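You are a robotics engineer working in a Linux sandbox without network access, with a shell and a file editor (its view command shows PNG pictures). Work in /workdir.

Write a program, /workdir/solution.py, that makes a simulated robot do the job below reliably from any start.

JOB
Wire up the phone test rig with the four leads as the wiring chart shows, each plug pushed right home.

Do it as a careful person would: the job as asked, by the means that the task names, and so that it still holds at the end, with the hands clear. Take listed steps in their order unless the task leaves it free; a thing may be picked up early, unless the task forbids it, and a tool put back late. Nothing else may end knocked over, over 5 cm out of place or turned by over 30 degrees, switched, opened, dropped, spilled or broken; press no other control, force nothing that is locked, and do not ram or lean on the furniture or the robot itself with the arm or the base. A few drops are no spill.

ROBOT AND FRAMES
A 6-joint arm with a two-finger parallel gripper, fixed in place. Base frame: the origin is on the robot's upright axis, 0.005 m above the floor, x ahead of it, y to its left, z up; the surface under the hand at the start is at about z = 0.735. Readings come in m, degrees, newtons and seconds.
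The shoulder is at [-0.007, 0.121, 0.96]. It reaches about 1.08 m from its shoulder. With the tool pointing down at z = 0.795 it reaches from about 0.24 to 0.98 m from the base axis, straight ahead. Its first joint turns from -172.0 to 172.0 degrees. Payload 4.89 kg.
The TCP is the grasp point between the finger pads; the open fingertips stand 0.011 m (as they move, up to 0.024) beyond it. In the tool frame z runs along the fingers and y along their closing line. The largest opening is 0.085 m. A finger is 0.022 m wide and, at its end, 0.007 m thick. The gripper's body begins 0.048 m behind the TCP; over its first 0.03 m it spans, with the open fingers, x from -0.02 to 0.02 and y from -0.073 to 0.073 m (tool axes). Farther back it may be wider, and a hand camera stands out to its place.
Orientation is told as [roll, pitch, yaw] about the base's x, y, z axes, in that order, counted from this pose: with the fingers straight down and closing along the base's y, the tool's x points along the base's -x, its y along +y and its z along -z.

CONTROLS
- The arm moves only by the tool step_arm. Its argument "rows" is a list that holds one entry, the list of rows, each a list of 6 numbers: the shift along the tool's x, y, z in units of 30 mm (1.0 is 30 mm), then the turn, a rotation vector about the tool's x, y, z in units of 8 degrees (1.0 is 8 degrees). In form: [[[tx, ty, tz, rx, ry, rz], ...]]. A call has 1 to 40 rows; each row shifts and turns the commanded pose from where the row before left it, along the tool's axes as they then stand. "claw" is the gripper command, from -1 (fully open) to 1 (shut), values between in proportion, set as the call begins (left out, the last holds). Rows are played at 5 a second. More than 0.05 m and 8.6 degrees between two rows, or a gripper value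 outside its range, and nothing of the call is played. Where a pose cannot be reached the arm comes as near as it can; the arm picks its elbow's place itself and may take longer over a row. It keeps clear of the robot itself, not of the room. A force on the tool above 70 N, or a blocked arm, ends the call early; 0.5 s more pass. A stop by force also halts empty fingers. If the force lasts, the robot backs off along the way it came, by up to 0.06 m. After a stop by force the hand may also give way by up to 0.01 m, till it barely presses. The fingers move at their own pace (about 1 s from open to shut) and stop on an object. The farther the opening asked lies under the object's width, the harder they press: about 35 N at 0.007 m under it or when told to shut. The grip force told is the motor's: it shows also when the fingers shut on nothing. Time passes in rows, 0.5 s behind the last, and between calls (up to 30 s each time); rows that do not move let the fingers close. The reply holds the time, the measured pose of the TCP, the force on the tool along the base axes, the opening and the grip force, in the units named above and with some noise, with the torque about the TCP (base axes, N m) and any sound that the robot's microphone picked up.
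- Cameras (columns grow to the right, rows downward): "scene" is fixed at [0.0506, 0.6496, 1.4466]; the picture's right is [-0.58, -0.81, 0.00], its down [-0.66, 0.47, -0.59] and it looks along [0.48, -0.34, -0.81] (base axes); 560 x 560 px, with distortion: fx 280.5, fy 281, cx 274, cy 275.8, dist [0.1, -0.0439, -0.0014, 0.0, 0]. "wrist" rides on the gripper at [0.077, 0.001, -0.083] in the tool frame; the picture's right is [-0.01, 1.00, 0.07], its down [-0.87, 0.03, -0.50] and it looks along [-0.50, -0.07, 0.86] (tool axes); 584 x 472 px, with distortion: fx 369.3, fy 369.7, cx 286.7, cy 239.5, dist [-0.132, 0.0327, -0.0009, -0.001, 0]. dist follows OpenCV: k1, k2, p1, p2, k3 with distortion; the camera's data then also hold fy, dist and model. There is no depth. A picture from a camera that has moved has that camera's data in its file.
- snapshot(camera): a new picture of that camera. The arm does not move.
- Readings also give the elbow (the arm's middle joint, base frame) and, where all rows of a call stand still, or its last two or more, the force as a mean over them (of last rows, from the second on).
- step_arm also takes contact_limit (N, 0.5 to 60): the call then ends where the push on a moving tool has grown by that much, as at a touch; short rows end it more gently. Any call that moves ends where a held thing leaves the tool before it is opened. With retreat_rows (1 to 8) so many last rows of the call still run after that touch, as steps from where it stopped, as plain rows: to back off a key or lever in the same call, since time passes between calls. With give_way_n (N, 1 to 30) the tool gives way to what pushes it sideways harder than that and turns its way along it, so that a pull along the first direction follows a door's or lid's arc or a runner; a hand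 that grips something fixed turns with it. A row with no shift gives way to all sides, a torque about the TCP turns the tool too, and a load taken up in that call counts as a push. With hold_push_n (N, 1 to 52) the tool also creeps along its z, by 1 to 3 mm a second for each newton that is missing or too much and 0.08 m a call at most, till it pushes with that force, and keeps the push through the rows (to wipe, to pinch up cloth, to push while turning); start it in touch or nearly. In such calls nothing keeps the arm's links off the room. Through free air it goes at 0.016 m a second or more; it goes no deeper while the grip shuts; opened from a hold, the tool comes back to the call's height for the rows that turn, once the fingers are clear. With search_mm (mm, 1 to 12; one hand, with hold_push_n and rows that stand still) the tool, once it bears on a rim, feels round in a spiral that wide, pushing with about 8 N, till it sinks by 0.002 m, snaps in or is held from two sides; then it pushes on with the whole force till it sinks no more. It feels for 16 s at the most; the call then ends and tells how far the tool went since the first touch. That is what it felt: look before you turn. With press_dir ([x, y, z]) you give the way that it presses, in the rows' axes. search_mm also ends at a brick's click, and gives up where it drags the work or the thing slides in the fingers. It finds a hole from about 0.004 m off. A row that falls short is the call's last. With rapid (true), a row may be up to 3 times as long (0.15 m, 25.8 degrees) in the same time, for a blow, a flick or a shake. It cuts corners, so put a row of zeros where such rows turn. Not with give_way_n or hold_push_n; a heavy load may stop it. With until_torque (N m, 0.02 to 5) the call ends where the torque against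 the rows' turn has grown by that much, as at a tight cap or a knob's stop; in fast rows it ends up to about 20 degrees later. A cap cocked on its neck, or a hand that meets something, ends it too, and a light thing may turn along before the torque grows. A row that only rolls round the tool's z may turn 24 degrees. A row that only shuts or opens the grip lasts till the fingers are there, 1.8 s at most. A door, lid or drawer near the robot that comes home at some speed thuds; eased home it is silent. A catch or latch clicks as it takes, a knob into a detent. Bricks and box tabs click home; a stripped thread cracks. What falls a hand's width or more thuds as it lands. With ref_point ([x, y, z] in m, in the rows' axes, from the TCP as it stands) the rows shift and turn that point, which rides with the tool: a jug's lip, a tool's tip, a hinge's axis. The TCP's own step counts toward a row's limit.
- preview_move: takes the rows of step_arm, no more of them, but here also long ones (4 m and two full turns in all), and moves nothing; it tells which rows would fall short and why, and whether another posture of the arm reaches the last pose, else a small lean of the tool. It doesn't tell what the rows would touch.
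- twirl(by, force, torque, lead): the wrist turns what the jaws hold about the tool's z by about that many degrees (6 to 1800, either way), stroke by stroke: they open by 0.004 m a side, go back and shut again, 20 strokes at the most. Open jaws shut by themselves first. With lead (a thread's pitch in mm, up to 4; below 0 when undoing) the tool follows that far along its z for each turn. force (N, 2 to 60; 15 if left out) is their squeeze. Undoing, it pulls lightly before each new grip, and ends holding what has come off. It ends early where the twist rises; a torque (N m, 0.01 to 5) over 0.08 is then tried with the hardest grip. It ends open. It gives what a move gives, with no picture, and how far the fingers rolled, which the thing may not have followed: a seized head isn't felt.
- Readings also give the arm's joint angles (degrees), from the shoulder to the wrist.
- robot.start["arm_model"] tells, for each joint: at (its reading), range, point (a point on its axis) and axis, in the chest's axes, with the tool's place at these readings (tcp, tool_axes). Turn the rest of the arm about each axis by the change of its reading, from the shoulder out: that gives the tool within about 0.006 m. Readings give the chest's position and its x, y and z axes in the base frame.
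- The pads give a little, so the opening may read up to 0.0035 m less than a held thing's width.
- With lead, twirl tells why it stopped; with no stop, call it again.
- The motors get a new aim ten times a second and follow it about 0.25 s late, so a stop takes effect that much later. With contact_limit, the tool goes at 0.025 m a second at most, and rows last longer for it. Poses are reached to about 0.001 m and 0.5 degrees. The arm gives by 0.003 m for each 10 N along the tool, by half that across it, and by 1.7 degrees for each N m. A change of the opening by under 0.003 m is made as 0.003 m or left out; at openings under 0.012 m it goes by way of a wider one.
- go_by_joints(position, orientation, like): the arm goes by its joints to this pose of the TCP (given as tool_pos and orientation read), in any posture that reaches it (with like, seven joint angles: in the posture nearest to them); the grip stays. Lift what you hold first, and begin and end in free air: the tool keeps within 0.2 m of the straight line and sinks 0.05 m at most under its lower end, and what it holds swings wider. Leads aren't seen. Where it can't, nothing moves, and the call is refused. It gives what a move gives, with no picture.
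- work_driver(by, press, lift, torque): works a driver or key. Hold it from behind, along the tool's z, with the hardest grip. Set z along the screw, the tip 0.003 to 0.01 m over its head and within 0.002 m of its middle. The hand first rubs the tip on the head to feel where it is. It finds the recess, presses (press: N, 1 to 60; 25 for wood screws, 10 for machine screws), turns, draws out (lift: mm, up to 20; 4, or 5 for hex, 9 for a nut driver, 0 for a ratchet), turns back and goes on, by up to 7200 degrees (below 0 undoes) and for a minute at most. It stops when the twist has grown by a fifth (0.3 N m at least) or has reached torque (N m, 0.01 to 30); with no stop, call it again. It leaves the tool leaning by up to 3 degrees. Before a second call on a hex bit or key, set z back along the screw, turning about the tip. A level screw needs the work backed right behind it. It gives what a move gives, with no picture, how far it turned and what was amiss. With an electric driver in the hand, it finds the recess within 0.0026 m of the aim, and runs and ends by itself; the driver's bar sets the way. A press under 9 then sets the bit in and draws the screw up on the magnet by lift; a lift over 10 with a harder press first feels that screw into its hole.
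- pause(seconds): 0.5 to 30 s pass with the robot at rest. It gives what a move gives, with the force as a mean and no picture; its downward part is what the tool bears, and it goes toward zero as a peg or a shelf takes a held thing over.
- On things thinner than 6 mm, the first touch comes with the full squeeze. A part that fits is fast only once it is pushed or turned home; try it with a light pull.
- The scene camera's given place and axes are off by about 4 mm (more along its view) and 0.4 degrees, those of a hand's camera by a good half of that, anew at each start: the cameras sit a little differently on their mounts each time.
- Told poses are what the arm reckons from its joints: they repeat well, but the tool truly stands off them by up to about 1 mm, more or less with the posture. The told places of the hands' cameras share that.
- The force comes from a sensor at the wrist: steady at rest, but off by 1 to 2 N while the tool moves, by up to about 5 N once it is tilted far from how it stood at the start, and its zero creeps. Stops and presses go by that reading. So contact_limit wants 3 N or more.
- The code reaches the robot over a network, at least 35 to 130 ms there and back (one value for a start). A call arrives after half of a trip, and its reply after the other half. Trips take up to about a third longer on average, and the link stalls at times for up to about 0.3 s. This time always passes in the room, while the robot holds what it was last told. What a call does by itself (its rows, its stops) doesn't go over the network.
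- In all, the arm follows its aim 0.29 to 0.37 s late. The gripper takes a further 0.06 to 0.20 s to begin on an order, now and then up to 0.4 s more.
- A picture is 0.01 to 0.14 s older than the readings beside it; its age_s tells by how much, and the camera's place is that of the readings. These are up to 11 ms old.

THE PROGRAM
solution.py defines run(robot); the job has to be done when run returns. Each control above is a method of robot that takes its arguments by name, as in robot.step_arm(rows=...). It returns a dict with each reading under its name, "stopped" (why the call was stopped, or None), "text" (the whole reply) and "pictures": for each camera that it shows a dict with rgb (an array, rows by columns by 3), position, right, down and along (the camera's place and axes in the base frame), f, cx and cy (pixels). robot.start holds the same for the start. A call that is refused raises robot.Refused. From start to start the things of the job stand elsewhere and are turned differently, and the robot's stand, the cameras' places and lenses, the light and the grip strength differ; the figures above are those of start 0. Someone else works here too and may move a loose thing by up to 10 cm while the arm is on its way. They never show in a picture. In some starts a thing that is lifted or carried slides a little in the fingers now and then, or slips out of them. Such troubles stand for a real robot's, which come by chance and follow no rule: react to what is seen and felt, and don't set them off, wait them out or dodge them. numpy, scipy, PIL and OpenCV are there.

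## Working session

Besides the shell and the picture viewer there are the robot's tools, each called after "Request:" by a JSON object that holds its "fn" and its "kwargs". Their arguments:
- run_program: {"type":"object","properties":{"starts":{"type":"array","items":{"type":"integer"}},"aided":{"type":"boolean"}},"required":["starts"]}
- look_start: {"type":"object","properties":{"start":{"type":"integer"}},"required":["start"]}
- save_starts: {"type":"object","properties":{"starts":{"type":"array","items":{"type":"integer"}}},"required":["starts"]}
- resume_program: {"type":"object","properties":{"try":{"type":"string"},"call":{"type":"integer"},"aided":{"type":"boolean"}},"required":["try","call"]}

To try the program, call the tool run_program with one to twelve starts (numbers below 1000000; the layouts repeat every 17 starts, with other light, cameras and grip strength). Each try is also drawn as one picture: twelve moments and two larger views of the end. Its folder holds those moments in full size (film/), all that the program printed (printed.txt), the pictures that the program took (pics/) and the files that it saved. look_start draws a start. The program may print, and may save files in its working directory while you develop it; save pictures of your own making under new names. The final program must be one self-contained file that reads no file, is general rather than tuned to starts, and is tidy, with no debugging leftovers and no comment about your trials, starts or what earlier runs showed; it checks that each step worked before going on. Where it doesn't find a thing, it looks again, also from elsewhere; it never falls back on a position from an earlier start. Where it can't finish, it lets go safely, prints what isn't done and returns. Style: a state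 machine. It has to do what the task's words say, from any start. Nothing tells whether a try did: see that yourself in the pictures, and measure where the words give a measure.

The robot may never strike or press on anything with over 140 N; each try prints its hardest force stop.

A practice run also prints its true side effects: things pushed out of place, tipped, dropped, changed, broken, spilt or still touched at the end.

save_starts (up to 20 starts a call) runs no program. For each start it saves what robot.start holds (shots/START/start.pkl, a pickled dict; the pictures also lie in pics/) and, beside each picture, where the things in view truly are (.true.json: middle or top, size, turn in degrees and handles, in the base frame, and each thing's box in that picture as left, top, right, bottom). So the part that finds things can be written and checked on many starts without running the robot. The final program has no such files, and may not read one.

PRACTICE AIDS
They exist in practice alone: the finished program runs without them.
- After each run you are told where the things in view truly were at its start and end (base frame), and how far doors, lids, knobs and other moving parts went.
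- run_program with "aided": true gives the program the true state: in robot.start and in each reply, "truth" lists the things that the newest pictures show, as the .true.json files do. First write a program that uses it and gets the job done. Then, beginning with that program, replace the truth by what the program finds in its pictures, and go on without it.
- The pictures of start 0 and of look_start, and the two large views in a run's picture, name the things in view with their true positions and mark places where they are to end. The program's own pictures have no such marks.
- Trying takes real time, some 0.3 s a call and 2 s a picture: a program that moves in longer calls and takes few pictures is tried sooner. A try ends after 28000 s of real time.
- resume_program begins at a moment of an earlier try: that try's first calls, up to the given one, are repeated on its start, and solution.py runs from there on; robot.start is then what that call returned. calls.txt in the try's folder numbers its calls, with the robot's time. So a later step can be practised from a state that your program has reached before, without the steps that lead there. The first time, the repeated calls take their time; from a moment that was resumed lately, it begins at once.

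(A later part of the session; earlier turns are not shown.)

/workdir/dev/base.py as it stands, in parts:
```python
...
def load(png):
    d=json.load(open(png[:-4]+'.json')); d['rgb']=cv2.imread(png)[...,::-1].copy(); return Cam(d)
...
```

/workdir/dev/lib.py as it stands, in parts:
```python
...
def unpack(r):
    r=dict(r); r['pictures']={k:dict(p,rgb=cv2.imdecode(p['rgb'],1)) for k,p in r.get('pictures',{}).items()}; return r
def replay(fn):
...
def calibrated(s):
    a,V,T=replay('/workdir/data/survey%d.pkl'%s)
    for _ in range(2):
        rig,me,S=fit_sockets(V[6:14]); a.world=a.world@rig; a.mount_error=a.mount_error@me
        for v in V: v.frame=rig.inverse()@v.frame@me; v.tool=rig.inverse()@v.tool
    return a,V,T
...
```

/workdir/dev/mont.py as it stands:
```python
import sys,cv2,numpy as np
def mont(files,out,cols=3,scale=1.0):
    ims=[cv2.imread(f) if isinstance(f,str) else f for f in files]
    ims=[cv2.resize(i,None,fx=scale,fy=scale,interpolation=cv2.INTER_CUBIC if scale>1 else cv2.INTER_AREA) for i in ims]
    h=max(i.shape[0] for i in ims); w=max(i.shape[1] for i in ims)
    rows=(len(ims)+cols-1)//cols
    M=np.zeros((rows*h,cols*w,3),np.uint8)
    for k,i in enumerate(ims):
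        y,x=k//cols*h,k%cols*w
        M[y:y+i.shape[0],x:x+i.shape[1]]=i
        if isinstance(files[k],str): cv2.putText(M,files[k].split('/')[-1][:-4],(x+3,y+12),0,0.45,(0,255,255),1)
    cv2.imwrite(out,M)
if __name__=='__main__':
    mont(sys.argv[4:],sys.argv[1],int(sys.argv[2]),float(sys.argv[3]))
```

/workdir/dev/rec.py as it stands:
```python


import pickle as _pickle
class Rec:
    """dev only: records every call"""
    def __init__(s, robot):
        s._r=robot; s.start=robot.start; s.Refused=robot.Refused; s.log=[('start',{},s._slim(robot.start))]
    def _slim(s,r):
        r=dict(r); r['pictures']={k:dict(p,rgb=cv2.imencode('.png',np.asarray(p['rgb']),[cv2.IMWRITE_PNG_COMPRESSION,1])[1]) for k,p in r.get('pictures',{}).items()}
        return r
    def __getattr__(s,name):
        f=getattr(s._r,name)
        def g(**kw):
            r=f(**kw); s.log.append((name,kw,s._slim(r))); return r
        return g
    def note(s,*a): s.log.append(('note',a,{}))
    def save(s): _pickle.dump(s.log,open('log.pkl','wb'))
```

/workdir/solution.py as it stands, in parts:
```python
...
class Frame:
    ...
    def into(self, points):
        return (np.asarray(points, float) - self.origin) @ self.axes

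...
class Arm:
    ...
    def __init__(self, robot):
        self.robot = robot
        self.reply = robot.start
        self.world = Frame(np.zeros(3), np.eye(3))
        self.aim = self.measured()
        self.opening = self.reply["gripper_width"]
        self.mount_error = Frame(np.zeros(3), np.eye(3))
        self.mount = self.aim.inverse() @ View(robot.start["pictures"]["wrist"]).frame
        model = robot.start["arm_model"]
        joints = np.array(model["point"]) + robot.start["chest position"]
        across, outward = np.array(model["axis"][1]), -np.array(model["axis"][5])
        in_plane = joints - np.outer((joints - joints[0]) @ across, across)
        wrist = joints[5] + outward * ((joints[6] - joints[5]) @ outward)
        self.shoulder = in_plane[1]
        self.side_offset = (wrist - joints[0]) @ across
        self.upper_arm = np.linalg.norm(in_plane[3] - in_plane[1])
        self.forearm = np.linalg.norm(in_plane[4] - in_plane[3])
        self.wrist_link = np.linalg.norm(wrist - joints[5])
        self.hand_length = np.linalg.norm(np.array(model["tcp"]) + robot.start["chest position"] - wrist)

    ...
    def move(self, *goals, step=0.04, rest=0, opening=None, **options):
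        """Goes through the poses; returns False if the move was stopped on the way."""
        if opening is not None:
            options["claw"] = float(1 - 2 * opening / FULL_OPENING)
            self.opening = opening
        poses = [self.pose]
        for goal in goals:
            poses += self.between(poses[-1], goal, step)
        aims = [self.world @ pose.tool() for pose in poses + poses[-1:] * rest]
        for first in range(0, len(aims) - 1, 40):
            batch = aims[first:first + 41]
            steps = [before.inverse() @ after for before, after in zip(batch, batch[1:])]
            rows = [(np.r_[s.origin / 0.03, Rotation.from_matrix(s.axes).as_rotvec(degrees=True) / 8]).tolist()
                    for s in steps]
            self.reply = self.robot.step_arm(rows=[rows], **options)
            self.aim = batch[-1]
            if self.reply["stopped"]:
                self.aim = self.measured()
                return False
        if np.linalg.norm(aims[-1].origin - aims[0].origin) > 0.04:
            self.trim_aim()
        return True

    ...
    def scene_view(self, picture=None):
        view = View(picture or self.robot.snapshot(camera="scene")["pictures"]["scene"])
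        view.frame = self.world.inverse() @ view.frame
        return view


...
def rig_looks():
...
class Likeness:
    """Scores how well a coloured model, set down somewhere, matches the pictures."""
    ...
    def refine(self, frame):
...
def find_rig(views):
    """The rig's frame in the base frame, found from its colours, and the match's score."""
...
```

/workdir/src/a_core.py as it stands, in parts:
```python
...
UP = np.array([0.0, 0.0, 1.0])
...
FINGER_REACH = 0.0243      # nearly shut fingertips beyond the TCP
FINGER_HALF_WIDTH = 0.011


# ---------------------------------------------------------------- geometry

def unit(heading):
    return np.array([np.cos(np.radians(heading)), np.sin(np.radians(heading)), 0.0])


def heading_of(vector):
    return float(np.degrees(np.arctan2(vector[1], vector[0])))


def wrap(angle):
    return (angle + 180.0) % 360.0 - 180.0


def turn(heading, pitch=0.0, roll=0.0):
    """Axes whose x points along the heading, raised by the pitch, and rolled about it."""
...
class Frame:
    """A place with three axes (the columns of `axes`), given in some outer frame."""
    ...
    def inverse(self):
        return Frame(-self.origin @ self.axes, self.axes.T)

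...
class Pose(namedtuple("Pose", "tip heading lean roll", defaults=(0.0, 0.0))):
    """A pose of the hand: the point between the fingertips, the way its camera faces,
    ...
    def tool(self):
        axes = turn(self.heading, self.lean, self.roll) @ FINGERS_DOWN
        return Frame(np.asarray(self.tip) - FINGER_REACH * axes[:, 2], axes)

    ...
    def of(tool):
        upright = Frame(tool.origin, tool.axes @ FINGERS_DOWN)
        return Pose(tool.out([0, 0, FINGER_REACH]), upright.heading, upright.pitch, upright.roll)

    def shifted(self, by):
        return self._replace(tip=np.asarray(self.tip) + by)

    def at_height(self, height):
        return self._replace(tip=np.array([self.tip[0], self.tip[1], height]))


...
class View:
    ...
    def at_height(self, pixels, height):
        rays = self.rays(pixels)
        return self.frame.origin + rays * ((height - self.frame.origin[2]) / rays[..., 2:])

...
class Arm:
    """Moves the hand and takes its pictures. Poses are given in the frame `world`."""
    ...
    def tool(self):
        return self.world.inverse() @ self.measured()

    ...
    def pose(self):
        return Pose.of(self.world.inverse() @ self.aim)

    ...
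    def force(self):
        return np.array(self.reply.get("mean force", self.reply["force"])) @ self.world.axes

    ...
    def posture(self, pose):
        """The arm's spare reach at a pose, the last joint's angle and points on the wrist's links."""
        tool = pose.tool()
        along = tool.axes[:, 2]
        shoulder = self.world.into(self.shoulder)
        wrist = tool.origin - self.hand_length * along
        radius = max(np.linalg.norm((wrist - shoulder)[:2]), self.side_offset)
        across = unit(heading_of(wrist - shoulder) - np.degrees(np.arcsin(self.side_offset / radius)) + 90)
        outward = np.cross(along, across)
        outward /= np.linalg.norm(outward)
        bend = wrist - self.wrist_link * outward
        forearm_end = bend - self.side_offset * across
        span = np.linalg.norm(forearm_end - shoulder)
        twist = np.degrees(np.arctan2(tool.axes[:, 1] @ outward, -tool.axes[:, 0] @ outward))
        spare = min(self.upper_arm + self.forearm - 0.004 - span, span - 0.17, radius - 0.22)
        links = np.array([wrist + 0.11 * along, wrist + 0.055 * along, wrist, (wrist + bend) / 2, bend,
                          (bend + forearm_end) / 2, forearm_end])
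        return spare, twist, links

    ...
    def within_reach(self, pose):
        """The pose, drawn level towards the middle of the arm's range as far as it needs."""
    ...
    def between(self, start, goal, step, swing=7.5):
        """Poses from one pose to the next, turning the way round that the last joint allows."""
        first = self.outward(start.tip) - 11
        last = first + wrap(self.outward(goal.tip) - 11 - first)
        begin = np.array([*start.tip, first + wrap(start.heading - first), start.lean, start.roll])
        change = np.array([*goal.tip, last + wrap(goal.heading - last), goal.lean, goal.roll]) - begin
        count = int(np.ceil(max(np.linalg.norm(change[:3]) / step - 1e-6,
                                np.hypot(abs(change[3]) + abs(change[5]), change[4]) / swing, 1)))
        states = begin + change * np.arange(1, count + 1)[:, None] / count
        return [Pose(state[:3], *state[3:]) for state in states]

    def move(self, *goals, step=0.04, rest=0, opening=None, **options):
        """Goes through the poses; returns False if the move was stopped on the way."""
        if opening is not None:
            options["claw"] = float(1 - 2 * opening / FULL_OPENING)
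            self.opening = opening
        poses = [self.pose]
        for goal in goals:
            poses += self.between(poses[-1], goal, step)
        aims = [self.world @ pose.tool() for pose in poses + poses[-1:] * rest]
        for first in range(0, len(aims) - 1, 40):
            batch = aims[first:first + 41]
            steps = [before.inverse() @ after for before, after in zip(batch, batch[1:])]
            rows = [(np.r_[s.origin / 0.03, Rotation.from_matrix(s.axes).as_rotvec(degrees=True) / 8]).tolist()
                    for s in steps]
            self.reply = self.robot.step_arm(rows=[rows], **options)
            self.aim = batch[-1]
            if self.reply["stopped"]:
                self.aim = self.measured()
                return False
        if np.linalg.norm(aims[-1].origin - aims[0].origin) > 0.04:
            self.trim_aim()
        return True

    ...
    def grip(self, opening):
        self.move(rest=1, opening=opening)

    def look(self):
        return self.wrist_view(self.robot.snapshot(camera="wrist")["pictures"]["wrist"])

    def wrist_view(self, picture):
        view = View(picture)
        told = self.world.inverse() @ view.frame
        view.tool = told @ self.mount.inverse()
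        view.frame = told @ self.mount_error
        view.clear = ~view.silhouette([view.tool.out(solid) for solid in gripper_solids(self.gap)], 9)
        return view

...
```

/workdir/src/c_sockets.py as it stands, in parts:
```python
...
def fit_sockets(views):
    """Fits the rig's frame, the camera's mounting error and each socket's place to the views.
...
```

View /workdir/v/a.png

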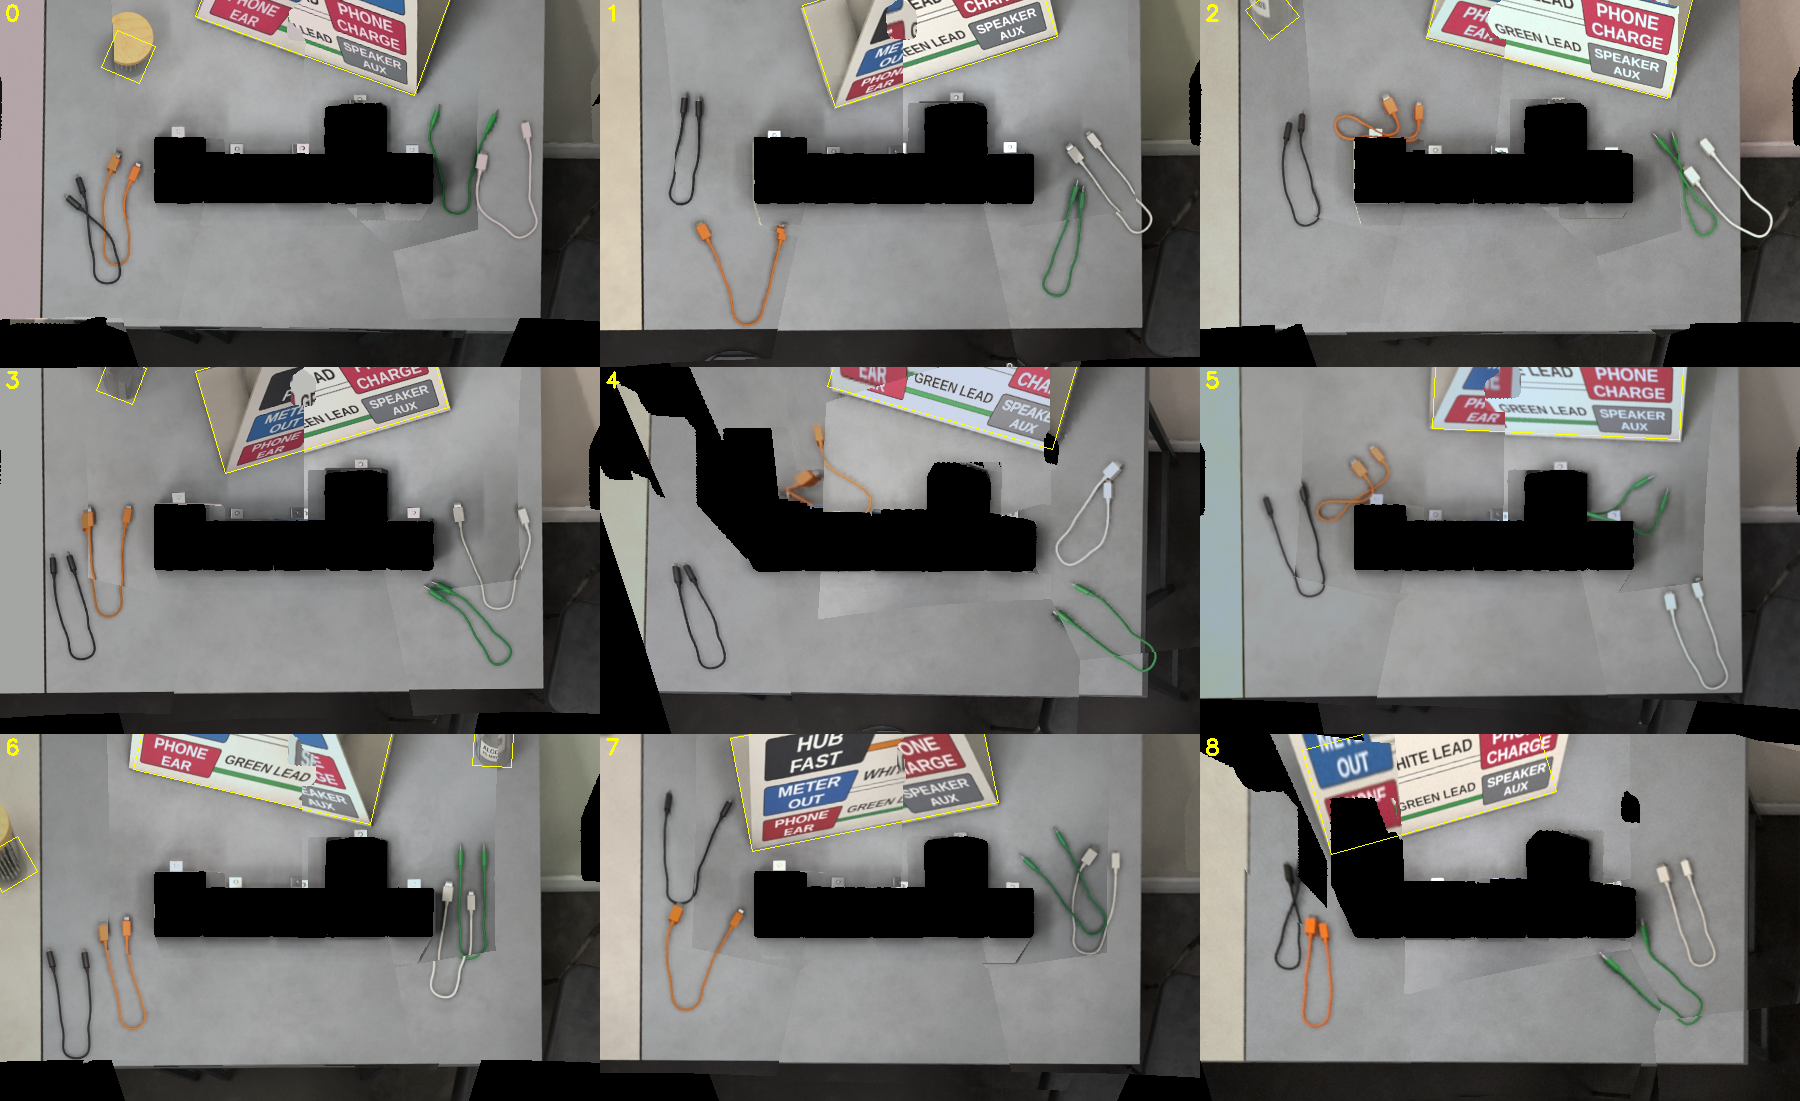

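View /workdir/v/b.png

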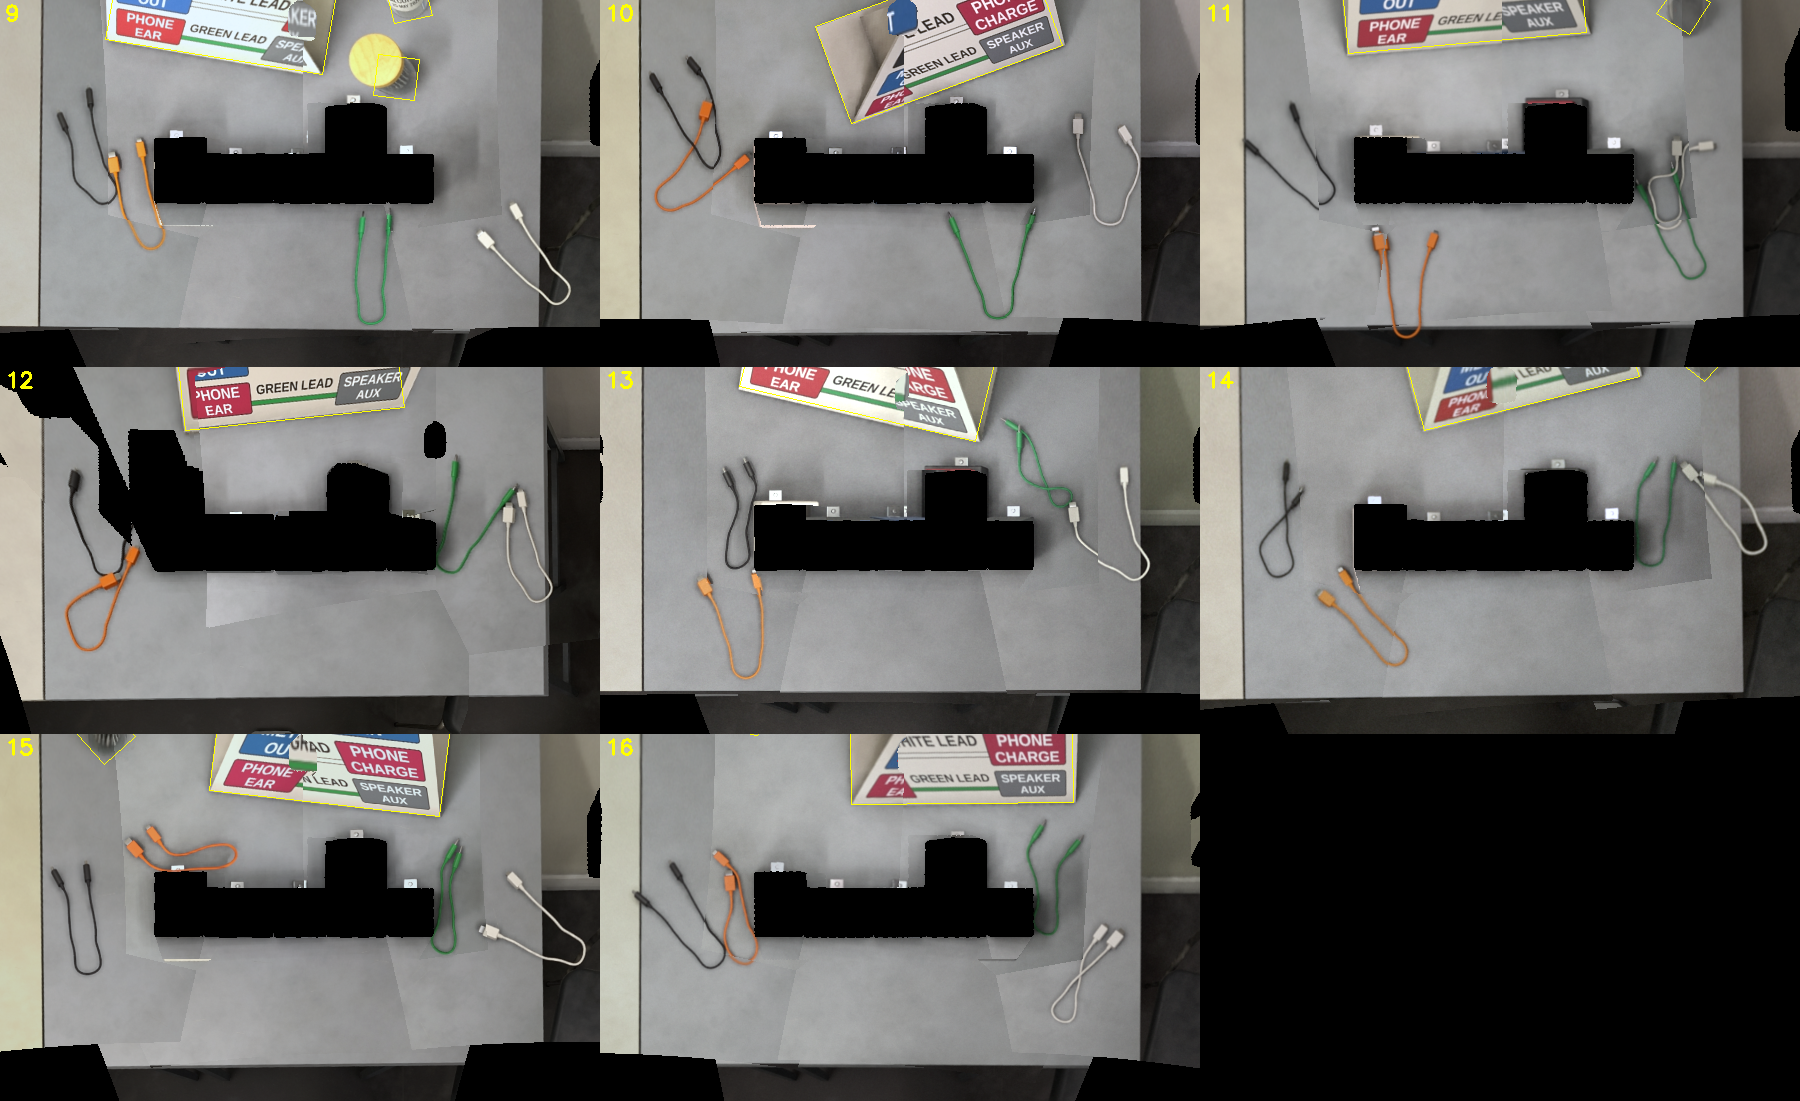

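View /workdir/v/c.png

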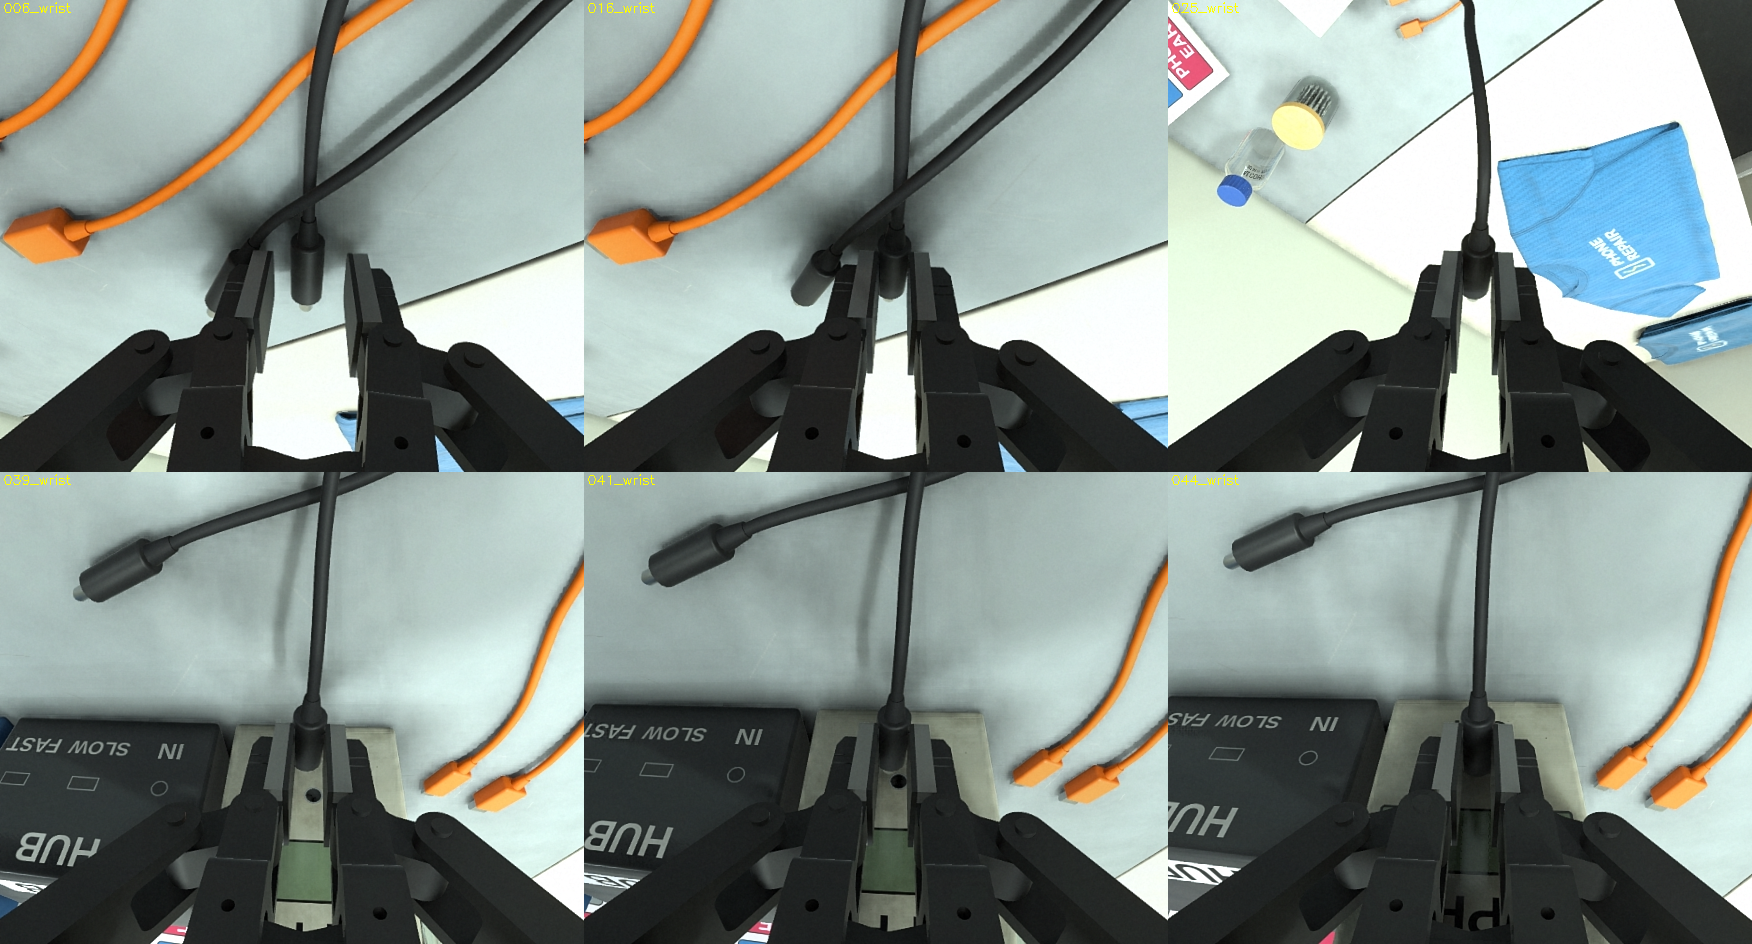

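```bash
cd /workdir && cat > dev/t0.py <<'EOF'
from lib import *
log=pickle.load(open('data/survey4.pkl','rb'))
for n,kw,r in log:
    if n=='step_arm' and any('reach' in k for k in r):
        print({k:v for k,v in r.items() if k not in('pictures','truth')}); break
a,V,T=replay('data/survey0.pkl')
seen=set()
for t in T:
    if t['name'] not in seen: print(t); seen.add(t['name'])
print(a.shoulder,a.side_offset,a.upper_arm,a.forearm,a.wrist_link,a.hand_length, a.mount.origin)
print(a.robot.start['arm_model'])
for s in range(17):
    a,V,T=replay('data/survey%d.pkl'%s); print(s,a.world.into(a.shoulder).round(3),round(a.world.heading,1),a.mount.origin.round(3), a.scene_view(a.robot.start['pictures']['scene']).frame.origin.round(2))
EOF
python3 dev/t0.py; tail -60 solution.py
```

```text
{'stopped': None, 'text': "t: 8.1\ntool_pos: [0.2533, 0.2784, 1.0744]\norientation: [-0.2, 0.2, 44.8]\nforce: [-0.2, 0.1, 0.6]\nwrist_torque: [0.0, -0.03, 0.02]\ngripper_width: 0.0851\ngrasp_force: 0.0\njoint angles: [32.1, -24.9, 0.0, 119.1, 94.1, 90.3, -12.7]\nelbow: [-0.0949, -0.089, 1.3459]\nout of reach, approached as far as the arm can: row 3 (row 3: the arm would meet the robot's body; short by 0.014 m and 0.0 degrees)\njoints allow a turn about the tool's z of: [180.0, -160.0]\nchest position: [-0.0, -0.0002, 0.96]\nchest axes: [[1.0, 0.0001, 0.0], [-0.0001, 1.0, 0.0], [0.0, 0.0, 1.0]]", 't': 8.1, 'tool_pos': [0.2533, 0.2784, 1.0744], 'orientation': [-0.2, 0.2, 44.8], 'force': [-0.2, 0.1, 0.6], 'wrist_torque': [0.0, -0.03, 0.02], 'gripper_width': 0.0851, 'grasp_force': 0.0, 'joint angles': [32.1, -24.9, 0.0, 119.1, 94.1, 90.3, -12.7], 'elbow': [-0.0949, -0.089, 1.3459], 'out of reach, approached as far as the arm can': "row 3 (row 3: the arm would meet the robot's body; short by 0.014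 m and 0.0 degrees)", "joints allow a turn about the tool's z of": [180.0, -160.0], 'chest position': [-0.0, -0.0002, 0.96], 'chest axes': [[1.0, 0.0001, 0.0], [-0.0001, 1.0, 0.0], [0.0, 0.0, 1.0]]}
{'name': 'black lead', 'centre': [0.346, 0.567, 0.741], 'corners': [[0.327, 0.499, 0.74], [0.387, 0.646, 0.744], [0.387, 0.646, 0.744], [0.298, 0.521, 0.737]], 'top_z': 0.745}
{'name': 'black barrel plug', 'centre': [0.396, 0.665, 0.742], 'size': [0.012, 0.012, 0.046], 'yaw': -26.0, 'tilt': 85, 'foot_top_z': [0.734, 0.751]}
{'name': 'orange lead', 'centre': [0.392, 0.572, 0.738], 'corners': [[0.36, 0.512, 0.737], [0.463, 0.604, 0.74], [0.447, 0.643, 0.741], [0.336, 0.536, 0.737]], 'top_z': 0.741}
{'name': 'orange wide plug', 'centre': [0.466, 0.65, 0.741], 'size': [0.018, 0.011, 0.045], 'yaw': -68.0, 'tilt': 90, 'foot_top_z': [0.735, 0.746]}
{'name': 'orange slim plug', 'centre': [0.481, 0.611, 0.74], 'size': [0.014, 0.009, 0.042], 'yaw': -68.0, 'tilt': 90, 'foot_top_z': [0.735, 0.744]}
{'name': 'white lead', 'centre': [0.928, 0.098, 0.738], 'corners': [[0.916, 0.034, 0.737], [1.023, 0.153, 0.74], [0.919, 0.174, 0.741], [0.877, 0.11, 0.737]], 'top_z': 0.741}
{'name': 'green lead', 'centre': [0.888, 0.202, 0.738], 'corners': [[0.98, 0.219, 0.74], [0.914, 0.292, 0.74], [0.829, 0.171, 0.737], [0.852, 0.142, 0.737]], 'top_z': 0.74}
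{'name': 'green jack plug', 'centre': [0.934, 0.302, 0.74], 'size': [0.01, 0.01, 0.05], 'yaw': -64.0, 'tilt': 90, 'foot_top_z': [0.735, 0.745]}
{'name': 'white wide plug', 'centre': [0.936, 0.185, 0.741], 'size': [0.018, 0.011, 0.045], 'yaw': -55.0, 'tilt': 90, 'foot_top_z': [0.735, 0.746]}
{'name': 'white slim plug', 'centre': [1.033, 0.169, 0.74], 'size': [0.014, 0.009, 0.042], 'yaw': -34.0, 'tilt': 90, 'foot_top_z': [0.735, 0.744]}
{'name': 'cotton bud pot', 'centre': [0.622, 0.765, 0.783], 'size': [0.074, 0.074, 0.095], 'yaw': 112.0, 'tilt': 0, 'foot_top_z': [0.735, 0.83]}
{'name': 'cleaning alcohol bottle', 'centre': [0.742, 0.865, 0.806], 'size': [0.07, 0.07, 0.142], 'yaw': 169.0, 'tilt': 0, 'foot_top_z': [0.735, 0.877]}
{'name': 'wiring chart', 'centre': [0.935, 0.583, 0.867], 'size': [0.418, 0.192, 0.264], 'yaw': -65.0, 'tilt': 0, 'foot_top_z': [0.735, 0.999]}
[6.00160811e-02 2.11255430e-05 9.60100000e-01] 0.13401238000000001 0.4249882654217482 0.3920537715228351 0.09998392789611996 0.24199010669039236 [ 0.0784  0.001  -0.0833]
{'at': [28.91, -5.67, 0.0, 111.24, 105.62, 89.99, 28.95], 'range': [[-170.0, 170.0], [-95.0, 112.0], [0.0, 0.0], [2.0, 164.0], [-66.0, 273.0], [-170.0, 170.0], [-175.0, 175.0]], 'point': [[0.06, 0.0, 0.0], [-0.0067, 0.1208, 0.0], [-0.0067, 0.1208, 0.0], [0.0198, -0.0142, 0.4229], [0.3504, 0.1684, 0.3177], [0.289, 0.2796, 0.3177], [0.3766, 0.328, 0.2178]], 'axis': [[0.0, 0.0, 1.0], [-0.4835, 0.8753, 0.0], [0.0, 0.0, 0.0], [-0.4835, 0.8753, 0.0], [0.4835, -0.8753, 0.0], [-0.8753, -0.4835, -0.0009], [0.0007, 0.0006, -1.0]], 'slides': [False, False, False, False, False, False, False], 'tcp': [0.3767, 0.3281, 0.0758], 'tool_axes': [[-1.0, 0.0006, -0.0007], [0.0006, 1.0, 0.0006], [0.0007, 0.0006, -1.0]]}
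0 [ 0.055 -0.681  0.224] -45.0 [ 0.078  0.001 -0.083] [-0.41 -0.23  0.71]
1 [ 0.087 -0.641  0.224] -40.8 [ 0.077 -0.    -0.083] [ 0.41 -1.02  0.71]
2 [ 0.011 -0.676  0.225] -52.1 [ 0.077  0.001 -0.083] [-0.17 -0.1   0.71]
3 [ 0.193 -0.65   0.205] -42.5 [ 0.08  -0.    -0.085] [ 0.62 -1.13  0.7 ]
4 [ 0.178 -0.536  0.219] -45.3 [ 0.085 -0.002 -0.086] [-0.17  0.03  0.71]
5 [ 0.071 -0.62   0.222] -49.4 [ 0.075  0.003 -0.083] [-0.2   0.06  0.55]
6 [ 0.084 -0.649  0.226] -44.9 [ 0.077 -0.005 -0.083] [ 0.78 -0.87  0.55]
7 [ 0.085 -0.642  0.204] -47.2 [ 0.085 -0.001 -0.086] [-0.28 -0.08  0.54]
8 [ 0.139 -0.547  0.213] -42.5 [ 0.083 -0.002 -0.087] [ 0.47 -0.92  0.71]
9 [ 0.043 -0.616  0.21 ] -48.8 [ 0.077 -0.001 -0.083] [-0.34 -0.07  0.71]
10 [ 0.081 -0.532  0.225] -41.3 [ 0.075  0.    -0.08 ] [-0.13 -0.05  0.72]
11 [ 0.022 -0.602  0.206] -52.0 [ 0.083 -0.004 -0.08 ] [ 0.41 -0.92  0.7 ]
12 [ 0.137 -0.542  0.213] -42.0 [ 0.08  -0.    -0.083] [-0.04  0.17  0.71]
13 [ 0.153 -0.627  0.219] -45.9 [ 0.082  0.002 -0.084] [-0.08  0.07  0.7 ]
14 [ 0.143 -0.531  0.229] -50.2 [ 0.075 -0.    -0.08 ] [-0.36 -0.12  0.55]
15 [ 0.098 -0.59   0.226] -39.6 [ 0.079 -0.002 -0.084] [0.04 0.01 0.72]
16 [ 0.05  -0.647  0.214] -50.6 [ 0.084  0.    -0.083] [-0.34 -0.34  0.55]
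            scores = self.scores(origins, heading).max(0)
            found.append((scores.max(), [*origins[scores.argmax()], heading]))
        found.sort(key=lambda entry: -entry[0])
        return max((self.refine(Frame(guess[:3], turn(guess[3]))) for _, guess in found[:3]),
                   key=lambda entry: entry[1])

    def refine(self, frame):
        def cost(x):
            scores = np.maximum(self.scores([x[:3]], x[3]), 0)
            return -(scores ** 4).sum() + 10 * (x[2] - frame.origin[2]) ** 2

        start = np.r_[frame.origin, frame.heading]
        simplex = np.vstack([start, start + np.diag([0.012, 0.012, 0.008, 4.0])])
        x = optimize.minimize(cost, start, method="Nelder-Mead",
                              options={"initial_simplex": simplex, "maxfev": 160}).x
        return Frame(x[:3], turn(x[3])), float(self.scores([x[:3]], x[3]).max())


def blue_spots(views, height, spacing=0.016):
    """Places at the given height that look blue in some picture."""
    spots = []
    for view in views:
        colours = tones(blur(view.rgb, 1.0))
        blue = (colours[..., 2] - np.median(colours[..., 2]) < -0.45) & (view.clear > 0)
        rows, columns = np.nonzero(blue)
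        if len(rows):
            pixels = np.c_[columns, rows]
            spots.append(view.at_height(pixels, height)[view.rays(pixels)[:, 2] < -0.1])
    if not spots:
        return np.zeros((0, 3))
    cells = np.unique(np.rint(np.vstack(spots)[:, :2] / spacing), axis=0)
    return np.c_[cells * spacing, np.full(len(cells), height)]


def find_rig(views):
    """The rig's frame in the base frame, found from its colours, and the match's score."""
    meter_top = np.array([0.22, 0.055, 0.106])
    spots = blue_spots(views, ROUGH_TABLE_Z + meter_top[2])
    reach = np.linalg.norm(spots[:, :2], axis=1)
    spots = spots[(reach > 0.35) & (reach < 1.1)]
    if not len(spots):
        return None, 0.0
    return Likeness(rig_looks(), views).search(meter_top, spots, range(-180, 180, 6))


import re
def run(robot):
    a=Arm(robot)
    for lean in (0,20):
      for z in (0.78,0.9,1.02,1.15):
        out=[]
        for az in (20,35,45,55,65,80):
            poses=[a.pose]+[Pose(r*unit(az)+z*UP,45,lean) for r in np.arange(0.62,0.27,-0.01)]
            aims=[p.tool() for p in poses]
            steps=[b.inverse()@c for b,c in zip(aims,aims[1:])]
            rows=[(np.r_[s.origin/0.03,Rotation.from_matrix(s.axes).as_rotvec(degrees=True)/8]).tolist() for s in steps]
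            r=robot.preview_move(rows=[rows]); m=re.search(r'rows? (\d+)',r['text'])
            if z==1.15 and az in(20,55) and lean==0: print({k:str(v)[:300] for k,v in r.items() if k!='text'})
            out.append((az,round(0.63-0.01*int(m.group(1)),2) if m else None))
        print(lean,z,out)
```

```bash
cd /workdir && python3 - <<'EOF'
import re
s=open('src/a_core.py').read()
s=s.replace('''        spare = min(self.upper_arm + self.forearm - 0.004 - span, span - 0.17, radius - 0.22)
''','''        fold = np.clip((self.upper_arm ** 2 + span ** 2 - self.forearm ** 2) / (2 * self.upper_arm * span), -1, 1)
        shoulder_angle = np.degrees(np.arccos((forearm_end - shoulder)[2] / span) - np.arccos(fold))
        elbow_room = shoulder_angle - np.interp(wrap(heading_of(across) - 90 + self.world.heading), *ELBOW_LIMIT)
        spare = min(self.upper_arm + self.forearm - 0.006 - span, span - 0.17, radius - 0.25, 0.007 * elbow_room)
''')
s=s.replace('''FINGER_HALF_WIDTH = 0.011
''','''FINGER_HALF_WIDTH = 0.011
ELBOW_LIMIT = ((20, 40), (-33, -13))      # first joint, and the least second joint that clears the robot's mast
FELL_SHORT = "out of reach, approached as far as the arm can"
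''')
s=s.replace('''        states = begin + change * np.arange(1, count + 1)[:, None] / count
        return [Pose(state[:3], *state[3:]) for state in states]
''','''        states = begin + change * np.arange(1, count + 1)[:, None] / count
        return [Pose(state[:3], *state[3:]) for state in states]

    def travel(self, *goals, **options):
        """Goes through the poses, bending the way where it would leave the arm's range."""
        poses = [self.pose]
        for goal in goals:
            poses += self.between(poses[-1], self.within_reach(goal), 0.035)
        return self.move(*map(self.within_reach, poses[1:]), **options)
''')
s=s.replace('''            if self.reply["stopped"]:
''','''            if self.reply["stopped"] or FELL_SHORT in self.reply:
''')
open('src/a_core.py','w').write(s)
EOF
cat > build.sh <<'EOF'
#!/bin/bash
# build.sh            -> final program;   build.sh dev/x.py ... -> program with dev harness appended
cd /workdir; if [ $# -eq 0 ]; then cat src/*.py > solution.py; else cat src/*.py dev/rec.py "$@" > solution.py; fi
python3 -m py_compile solution.py && wc -l solution.py
EOF
chmod +x build.sh
cat > dev/xlib.py <<'EOF'

np.set_printoptions(suppress=True,linewidth=200,precision=4)
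SOCKVIEWS=[(.38,-.06,.05,90,30),(.34,-.06,.05,115,25),(.28,-.06,.05,65,25),(.22,-.06,.05,90,36),(.22,-.05,.06,90,10),(.14,-.06,.05,115,25),(.08,-.06,.05,65,25),(.035,-.06,.05,90,30)]
def x_setup(robot):
    a=Arm(robot)
    V=[a.wrist_view(robot.start['pictures']['wrist']),a.scene_view(robot.start['pictures']['scene'])]
    rig,sc=find_rig(V); a.world=rig
    a.travel(a.pose.at_height(.28),Pose(np.array([0.21,-0.16,0.28]),90,8))
    f,sc=Likeness(rig_looks(),[a.look()]).refine(Frame([0,0,0],np.eye(3))); a.world=a.world@f
    V=[]
    a.travel(Pose(np.array([.38,-.1,.15]),90,30))
    for p in SOCKVIEWS:
        a.travel(Pose(np.array(p[:3]),*p[3:])); V.append(a.look())
    for _ in range(2):
        rig,me,S=fit_sockets(V); a.world=a.world@rig; a.mount_error=a.mount_error@me
        for v in V: v.frame=rig.inverse()@v.frame@me; v.tool=rig.inverse()@v.tool
    robot.note('rig',a.world.origin,a.world.axes); robot.note('mount',a.mount_error.origin,a.mount_error.axes)
    return a,S
def x_truth(a,name,r=None):
    r=r or a.robot.snapshot(camera='wrist')
    return [(a.world.into(t['centre']),wrap(t['yaw']+90-a.world.heading),t['tilt'],t['name'],round(t['foot_top_z'][1]-t['foot_top_z'][0],3)) for t in r['truth'] if name in t['name'] and 'plug' in t['name']]
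def x_show(tag,a,ref=0):
    p=Pose.of(a.tool); r=a.reply
    print(tag,'t',r['t'],'tip',((p.tip-ref)*1000).round(1),np.round(p[1:],1),'F',a.force.round(1),'T',(np.array(r['wrist_torque'])@a.world.axes).round(2),a.gap,r['grasp_force'],(r['stopped'] or '')[:60],r.get('heard',''),r.get('the tool went since the first touch',''),r.get(FELL_SHORT,''))
def x_grasp(a,name,kind,near,lean=20):
    def loc():
        c,h,tilt,_,ht=min(x_truth(a,name),key=lambda t:np.linalg.norm(t[0][:2]-near[:2]))
        return c-unit(h)*(kind.pin_length-SLEEVE_LENGTH)/2,h,tilt,ht
    a.travel(a.pose.at_height(.2),Pose(np.r_[near[0],near[1]+.03,.16],90,5),opening=.085)
    c,h,tilt,ht=loc(); print('PLUG',name,c,h,tilt,ht)
    a.travel(Pose(c+unit(h)*.03+UP*.06,h,5)); a.look()
    g=Pose(np.r_[(c-unit(h)*.003)[:2],.012],h,lean)
    a.travel(g.at_height(.04),opening=kind.width+.014); a.look()
    a.move(g,step=.01)
    a.move(g.at_height(-.002),step=.001,contact_limit=4); x_show('table',a)
    z=Pose.of(a.tool).tip[2]
    a.move(g.at_height(z+.0015)); a.look(); a.grip(0); x_show('shut',a)
    pl=Frame(np.r_[c[:2],kind.thickness/2],turn(h)); held=a.tool.inverse()@pl; held.origin[1]=0
    a.move(a.pose.at_height(.04),step=.01); a.look()
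    return held
def x_pose(held,place,kind,gap):
    """hand pose with the plug's pin tip `gap` in front of the socket"""
    return Pose.of(Frame(place-[0,BODY_HALF+kind.pin_length+gap,0],turn(90))@held.inverse())
def x_lay(end,side,width,sweep=180,length=0.385):
    # curve backwards from end pose
    r=width/2; arc=np.radians(sweep)*r; leg=(length-arc)/2-0.01
    out=[]
    for s in np.arange(0,length-0.07+1e-6,0.0075):
        th=np.clip((s-leg)/r,0,np.radians(sweep)); rest=max(s-leg-arc,0)
        p=end.tip+np.array([side*(r*(1-np.cos(th))+rest*np.sin(th)),-min(s,leg)-r*np.sin(th)-rest*np.cos(th),0])
        p[2]=end.tip[2]+np.interp(s,[0,0.05,length-.17,length-.07],[0,.025,length-.16,length-.035-.04])
        out.append(Pose(p,90+side*np.degrees(th)*min(1,130/sweep),end.lean))
    return out[::-1]
EOF
cat > dev/x1.py <<'EOF'
def run(robot):
    robot=Rec(robot)
    try: go(robot)
    finally: robot.save()
def insert(a,held,place,kind):
    p0=x_pose(held,place,kind,0)
    a.move(x_pose(held,place,kind,0.004),step=.01); a.look()
    a.move(x_pose(held,place,kind,-kind.pin_length-.003),step=.001,contact_limit=4); x_show(' touch',a,p0.tip)
    d=Pose.of(a.tool).tip[1]-p0.tip[1]
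    for k in range(14):
        a.move(a.pose.shifted([0,.001,0]),rest=2); x_show('  push',a,p0.tip)
        if a.force[1]<-28: break
    print(x_truth(a,kind.name))
    a.move(Pose.of(a.tool)._replace(heading=90,lean=p0.lean,roll=0),rest=2); x_show(' relax',a,p0.tip)
    a.grip(kind.width+.007); x_show(' open',a,p0.tip)
    a.move(a.pose.shifted([0,-.015,.04]),step=.01); print(x_truth(a,kind.name))
def go(robot):
    a,S=x_setup(robot); print(S)
    for col,near,ends in (('black',(-.18,0),('SUPPLY OUT','HUB IN')),('orange',(-.12,.08),('HUB FAST','METER IN')),('white',(.53,.08),('METER OUT','PHONE CHARGE')),('green',(.5,0),('PHONE EAR','SPEAKER AUX'))):
        k1,k2=(SOCKETS[e].kind for e in ends)
        held=x_grasp(a,col+' '+k1.name,k1,np.array(near))
        path=x_lay(x_pose(held,S[ends[0]],k1,0.02),1,0.09)
        a.travel(a.pose.at_height(.47),step=.02); a.travel(path[0].at_height(.47),path[0].shifted(.01*UP),rest=8)
        a.travel(*path); x_show('laid',a)
        insert(a,held,S[ends[0]],k1)
        held=x_grasp(a,col+' '+k2.name,k2,S[ends[0]]+[.11,-.1,0])
        a.travel(x_pose(held,S[ends[1]],k2,0.02),step=.015)
        insert(a,held,S[ends[1]],k2)
    a.travel(a.pose.at_height(.2),Pose(np.array([.21,-.1,.22]),90,15),opening=.085); a.look()
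EOF
./build.sh dev/xlib.py dev/x1.py
```

```text
733 solution.py
```

Request:
{"fn": "run_program", "kwargs": {"starts": [3], "aided": true}}

```text
start 3: the program ran to its end; ended at 446 s after 317 calls; force stops 6, the hardest at 110 N; side effects: none; picture: runs/008_start3/film.png
truly, at the start (base frame, m): black lead middle [0.156, 0.668, 0.744]; black barrel plug middle [0.193, 0.766, 0.747], turned -39.0 degrees; black barrel plug middle [0.221, 0.747, 0.747], turned -25.0 degrees; orange lead middle [0.253, 0.686, 0.744]; orange wide plug middle [0.293, 0.784, 0.747], turned -39.0 degrees; orange slim plug middle [0.348, 0.74, 0.746], turned -52.0 degrees; white lead middle [0.778, 0.221, 0.744]; green lead middle [0.683, 0.161, 0.744]; green jack plug middle [0.665, 0.265, 0.746], turned 15.0 degrees; green jack plug middle [0.682, 0.263, 0.746], turned 23.0 degrees
truly, at the end (base frame, m): black lead middle [0.314, 0.509, 0.762]; black barrel plug middle [0.404, 0.555, 0.781], turned -42.0 degrees; black barrel plug middle [0.353, 0.601, 0.781], turned -42.0 degrees; orange lead middle [0.412, 0.413, 0.761]; orange wide plug middle [0.459, 0.503, 0.781], turned -43.0 degrees; orange slim plug middle [0.498, 0.469, 0.781], turned -42.0 degrees; white lead middle [0.703, 0.219, 0.746]; white wide plug middle [0.764, 0.294, 0.747], turned -68.0 degrees; white slim plug middle [0.763, 0.297, 0.757], turned -7.0 degrees; green lead middle [0.618, 0.157, 0.744]; green jack plug middle [0.649, 0.257, 0.746], turned -9.0 degrees; green jack plug middle [0.66, 0.251, 0.746], turned -4.0 degrees; wiring chart middle [0.764, 0.671, 0.874], turned -26.0 degrees
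jack [ 0.4518 -0.0719  0.0069] 123.02636739136938 90 0.01
table t 408.9 tip [454.  -73.7  14.7] [123.1  20.1  -0.2] F [ 1.  -0.3  1.2] T [0.06 0.01 0.03] 0.0236 0.9 stopped in row 5: the force on the tool changed by as much a   
shut t 411.2 tip [453.3 -75.3  15.7] [122.6  20.1  -0. ] F [ 0.5 -0.3 -0.9] T [0.07 0.05 0.02] 0.0 17.9    
 touch t 420.4 tip [-0.4 15.7  0.1] [89.5 20.   0.1] F [ 0.2 -1.1 -1. ] T [0.21 0.02 0.03] 0.0 18.9    
  push t 421.8 tip [-0.5 16.7  0.3] [89.5 20.   0.1] F [ 0.1 -0.3 -1.1] T [0.06 0.01 0.02] 0.0 18.5    
  push t 423.1 tip [ 0.1 17.5  0.4] [89.4 20.   0.1] F [ 0.1 -0.6 -0.6] T [0.09 0.01 0.03] 0.0 18.0    
  push t 424.5 tip [-0.3 18.4  0.3] [89.5 20.   0.1] F [ 0.2 -0.6 -0.9] T [0.12 0.01 0.02] 0.0 18.4    
  push t 425.8 tip [ 0.4 19.4  0.3] [89.4 20.   0.1] F [ 0.3 -0.6 -0.8] T [0.12 0.   0.03] 0.0 18.5    
  push t 427.1 tip [-0.  20.2  0.3] [89.5 20.   0.1] F [ 0.5 -0.6 -0.7] T [0.14 0.06 0.04] 0.0 18.2    
  push t 428.4 tip [ 0.3 21.2 -0. ] [89.5 19.9  0.1] F [ 0.5 -1.8 -0.6] T [0.12 0.06 0.03] 0.0 18.4    
  push t 429.7 tip [ 0.3 21.3 -0.1] [89.4 19.8  0.1] F [ 1.2 -4.1 -0.6] T [0.04 0.06 0.04] 0.0 19.1    
  push t 431.0 tip [ 0.4 21.2  0. ] [89.4 19.7 -0. ] F [ 2.  -7.1 -0.4] T [0.03 0.07 0.04] 0.0 18.6    
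  push t 432.4 tip [ 0.3 21.3  0. ] [89.5 19.5  0.1] F [  0.3 -11.6   0.2] T [-0.07  0.05  0.06] 0.0 18.9    
  push t 433.7 tip [ 0.3 21.2  0.1] [89.4 19.3  0.1] F [  1.  -14.3   0.4] T [-0.12  0.08  0.06] 0.0 18.7    
  push t 435.0 tip [ 0.3 21.2  0.1] [89.4 19.3  0.1] F [  1.1 -14.8   0.4] T [-0.1   0.05  0.05] 0.0 18.5    
  push t 436.3 tip [ 0.3 21.3  0.1] [89.5 19.1  0.1] F [ -0.6 -18.8   1.2] T [-0.16  0.04  0.08] 0.0 18.1    
  push t 437.6 tip [ 0.3 21.2  0.1] [89.4 19.   0.1] F [  0.1 -21.6   1.5] T [-0.22  0.04  0.06] 0.0 19.0    
  push t 438.9 tip [ 0.3 21.2  0.2] [89.4 18.8  0.1] F [  0.8 -24.5   1.7] T [-0.28  0.06  0.07] 0.0 18.8    
[(array([ 0.45  , -0.0709,  0.0069]), 123.02636739136938, 90, 'green jack plug', 0.011), (array([ 0.4622, -0.068 ,  0.0069]), 128.02636739136938, 90, 'green jack plug', 0.01)]
 relax t 440.3 tip [ 0.1 19.3  0.6] [89.9 19.9 -0. ] F [-0.1 -0.7 -0.4] T [-0.01 -0.06 -0.  ] 0.0 19.2    
 open t 441.6 tip [ 0.1 19.3  0.6] [89.9 19.9 -0. ] F [-0.4  0.1 -0.4] T [ 0.02 -0.07  0.  ] 0.0168 0.0    
[(array([ 0.45  , -0.0709,  0.0069]), 123.02636739136938, 90, 'green jack plug', 0.011), (array([ 0.4622, -0.068 ,  0.0069]), 128.02636739136938, 90, 'green jack plug', 0.01)]
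```

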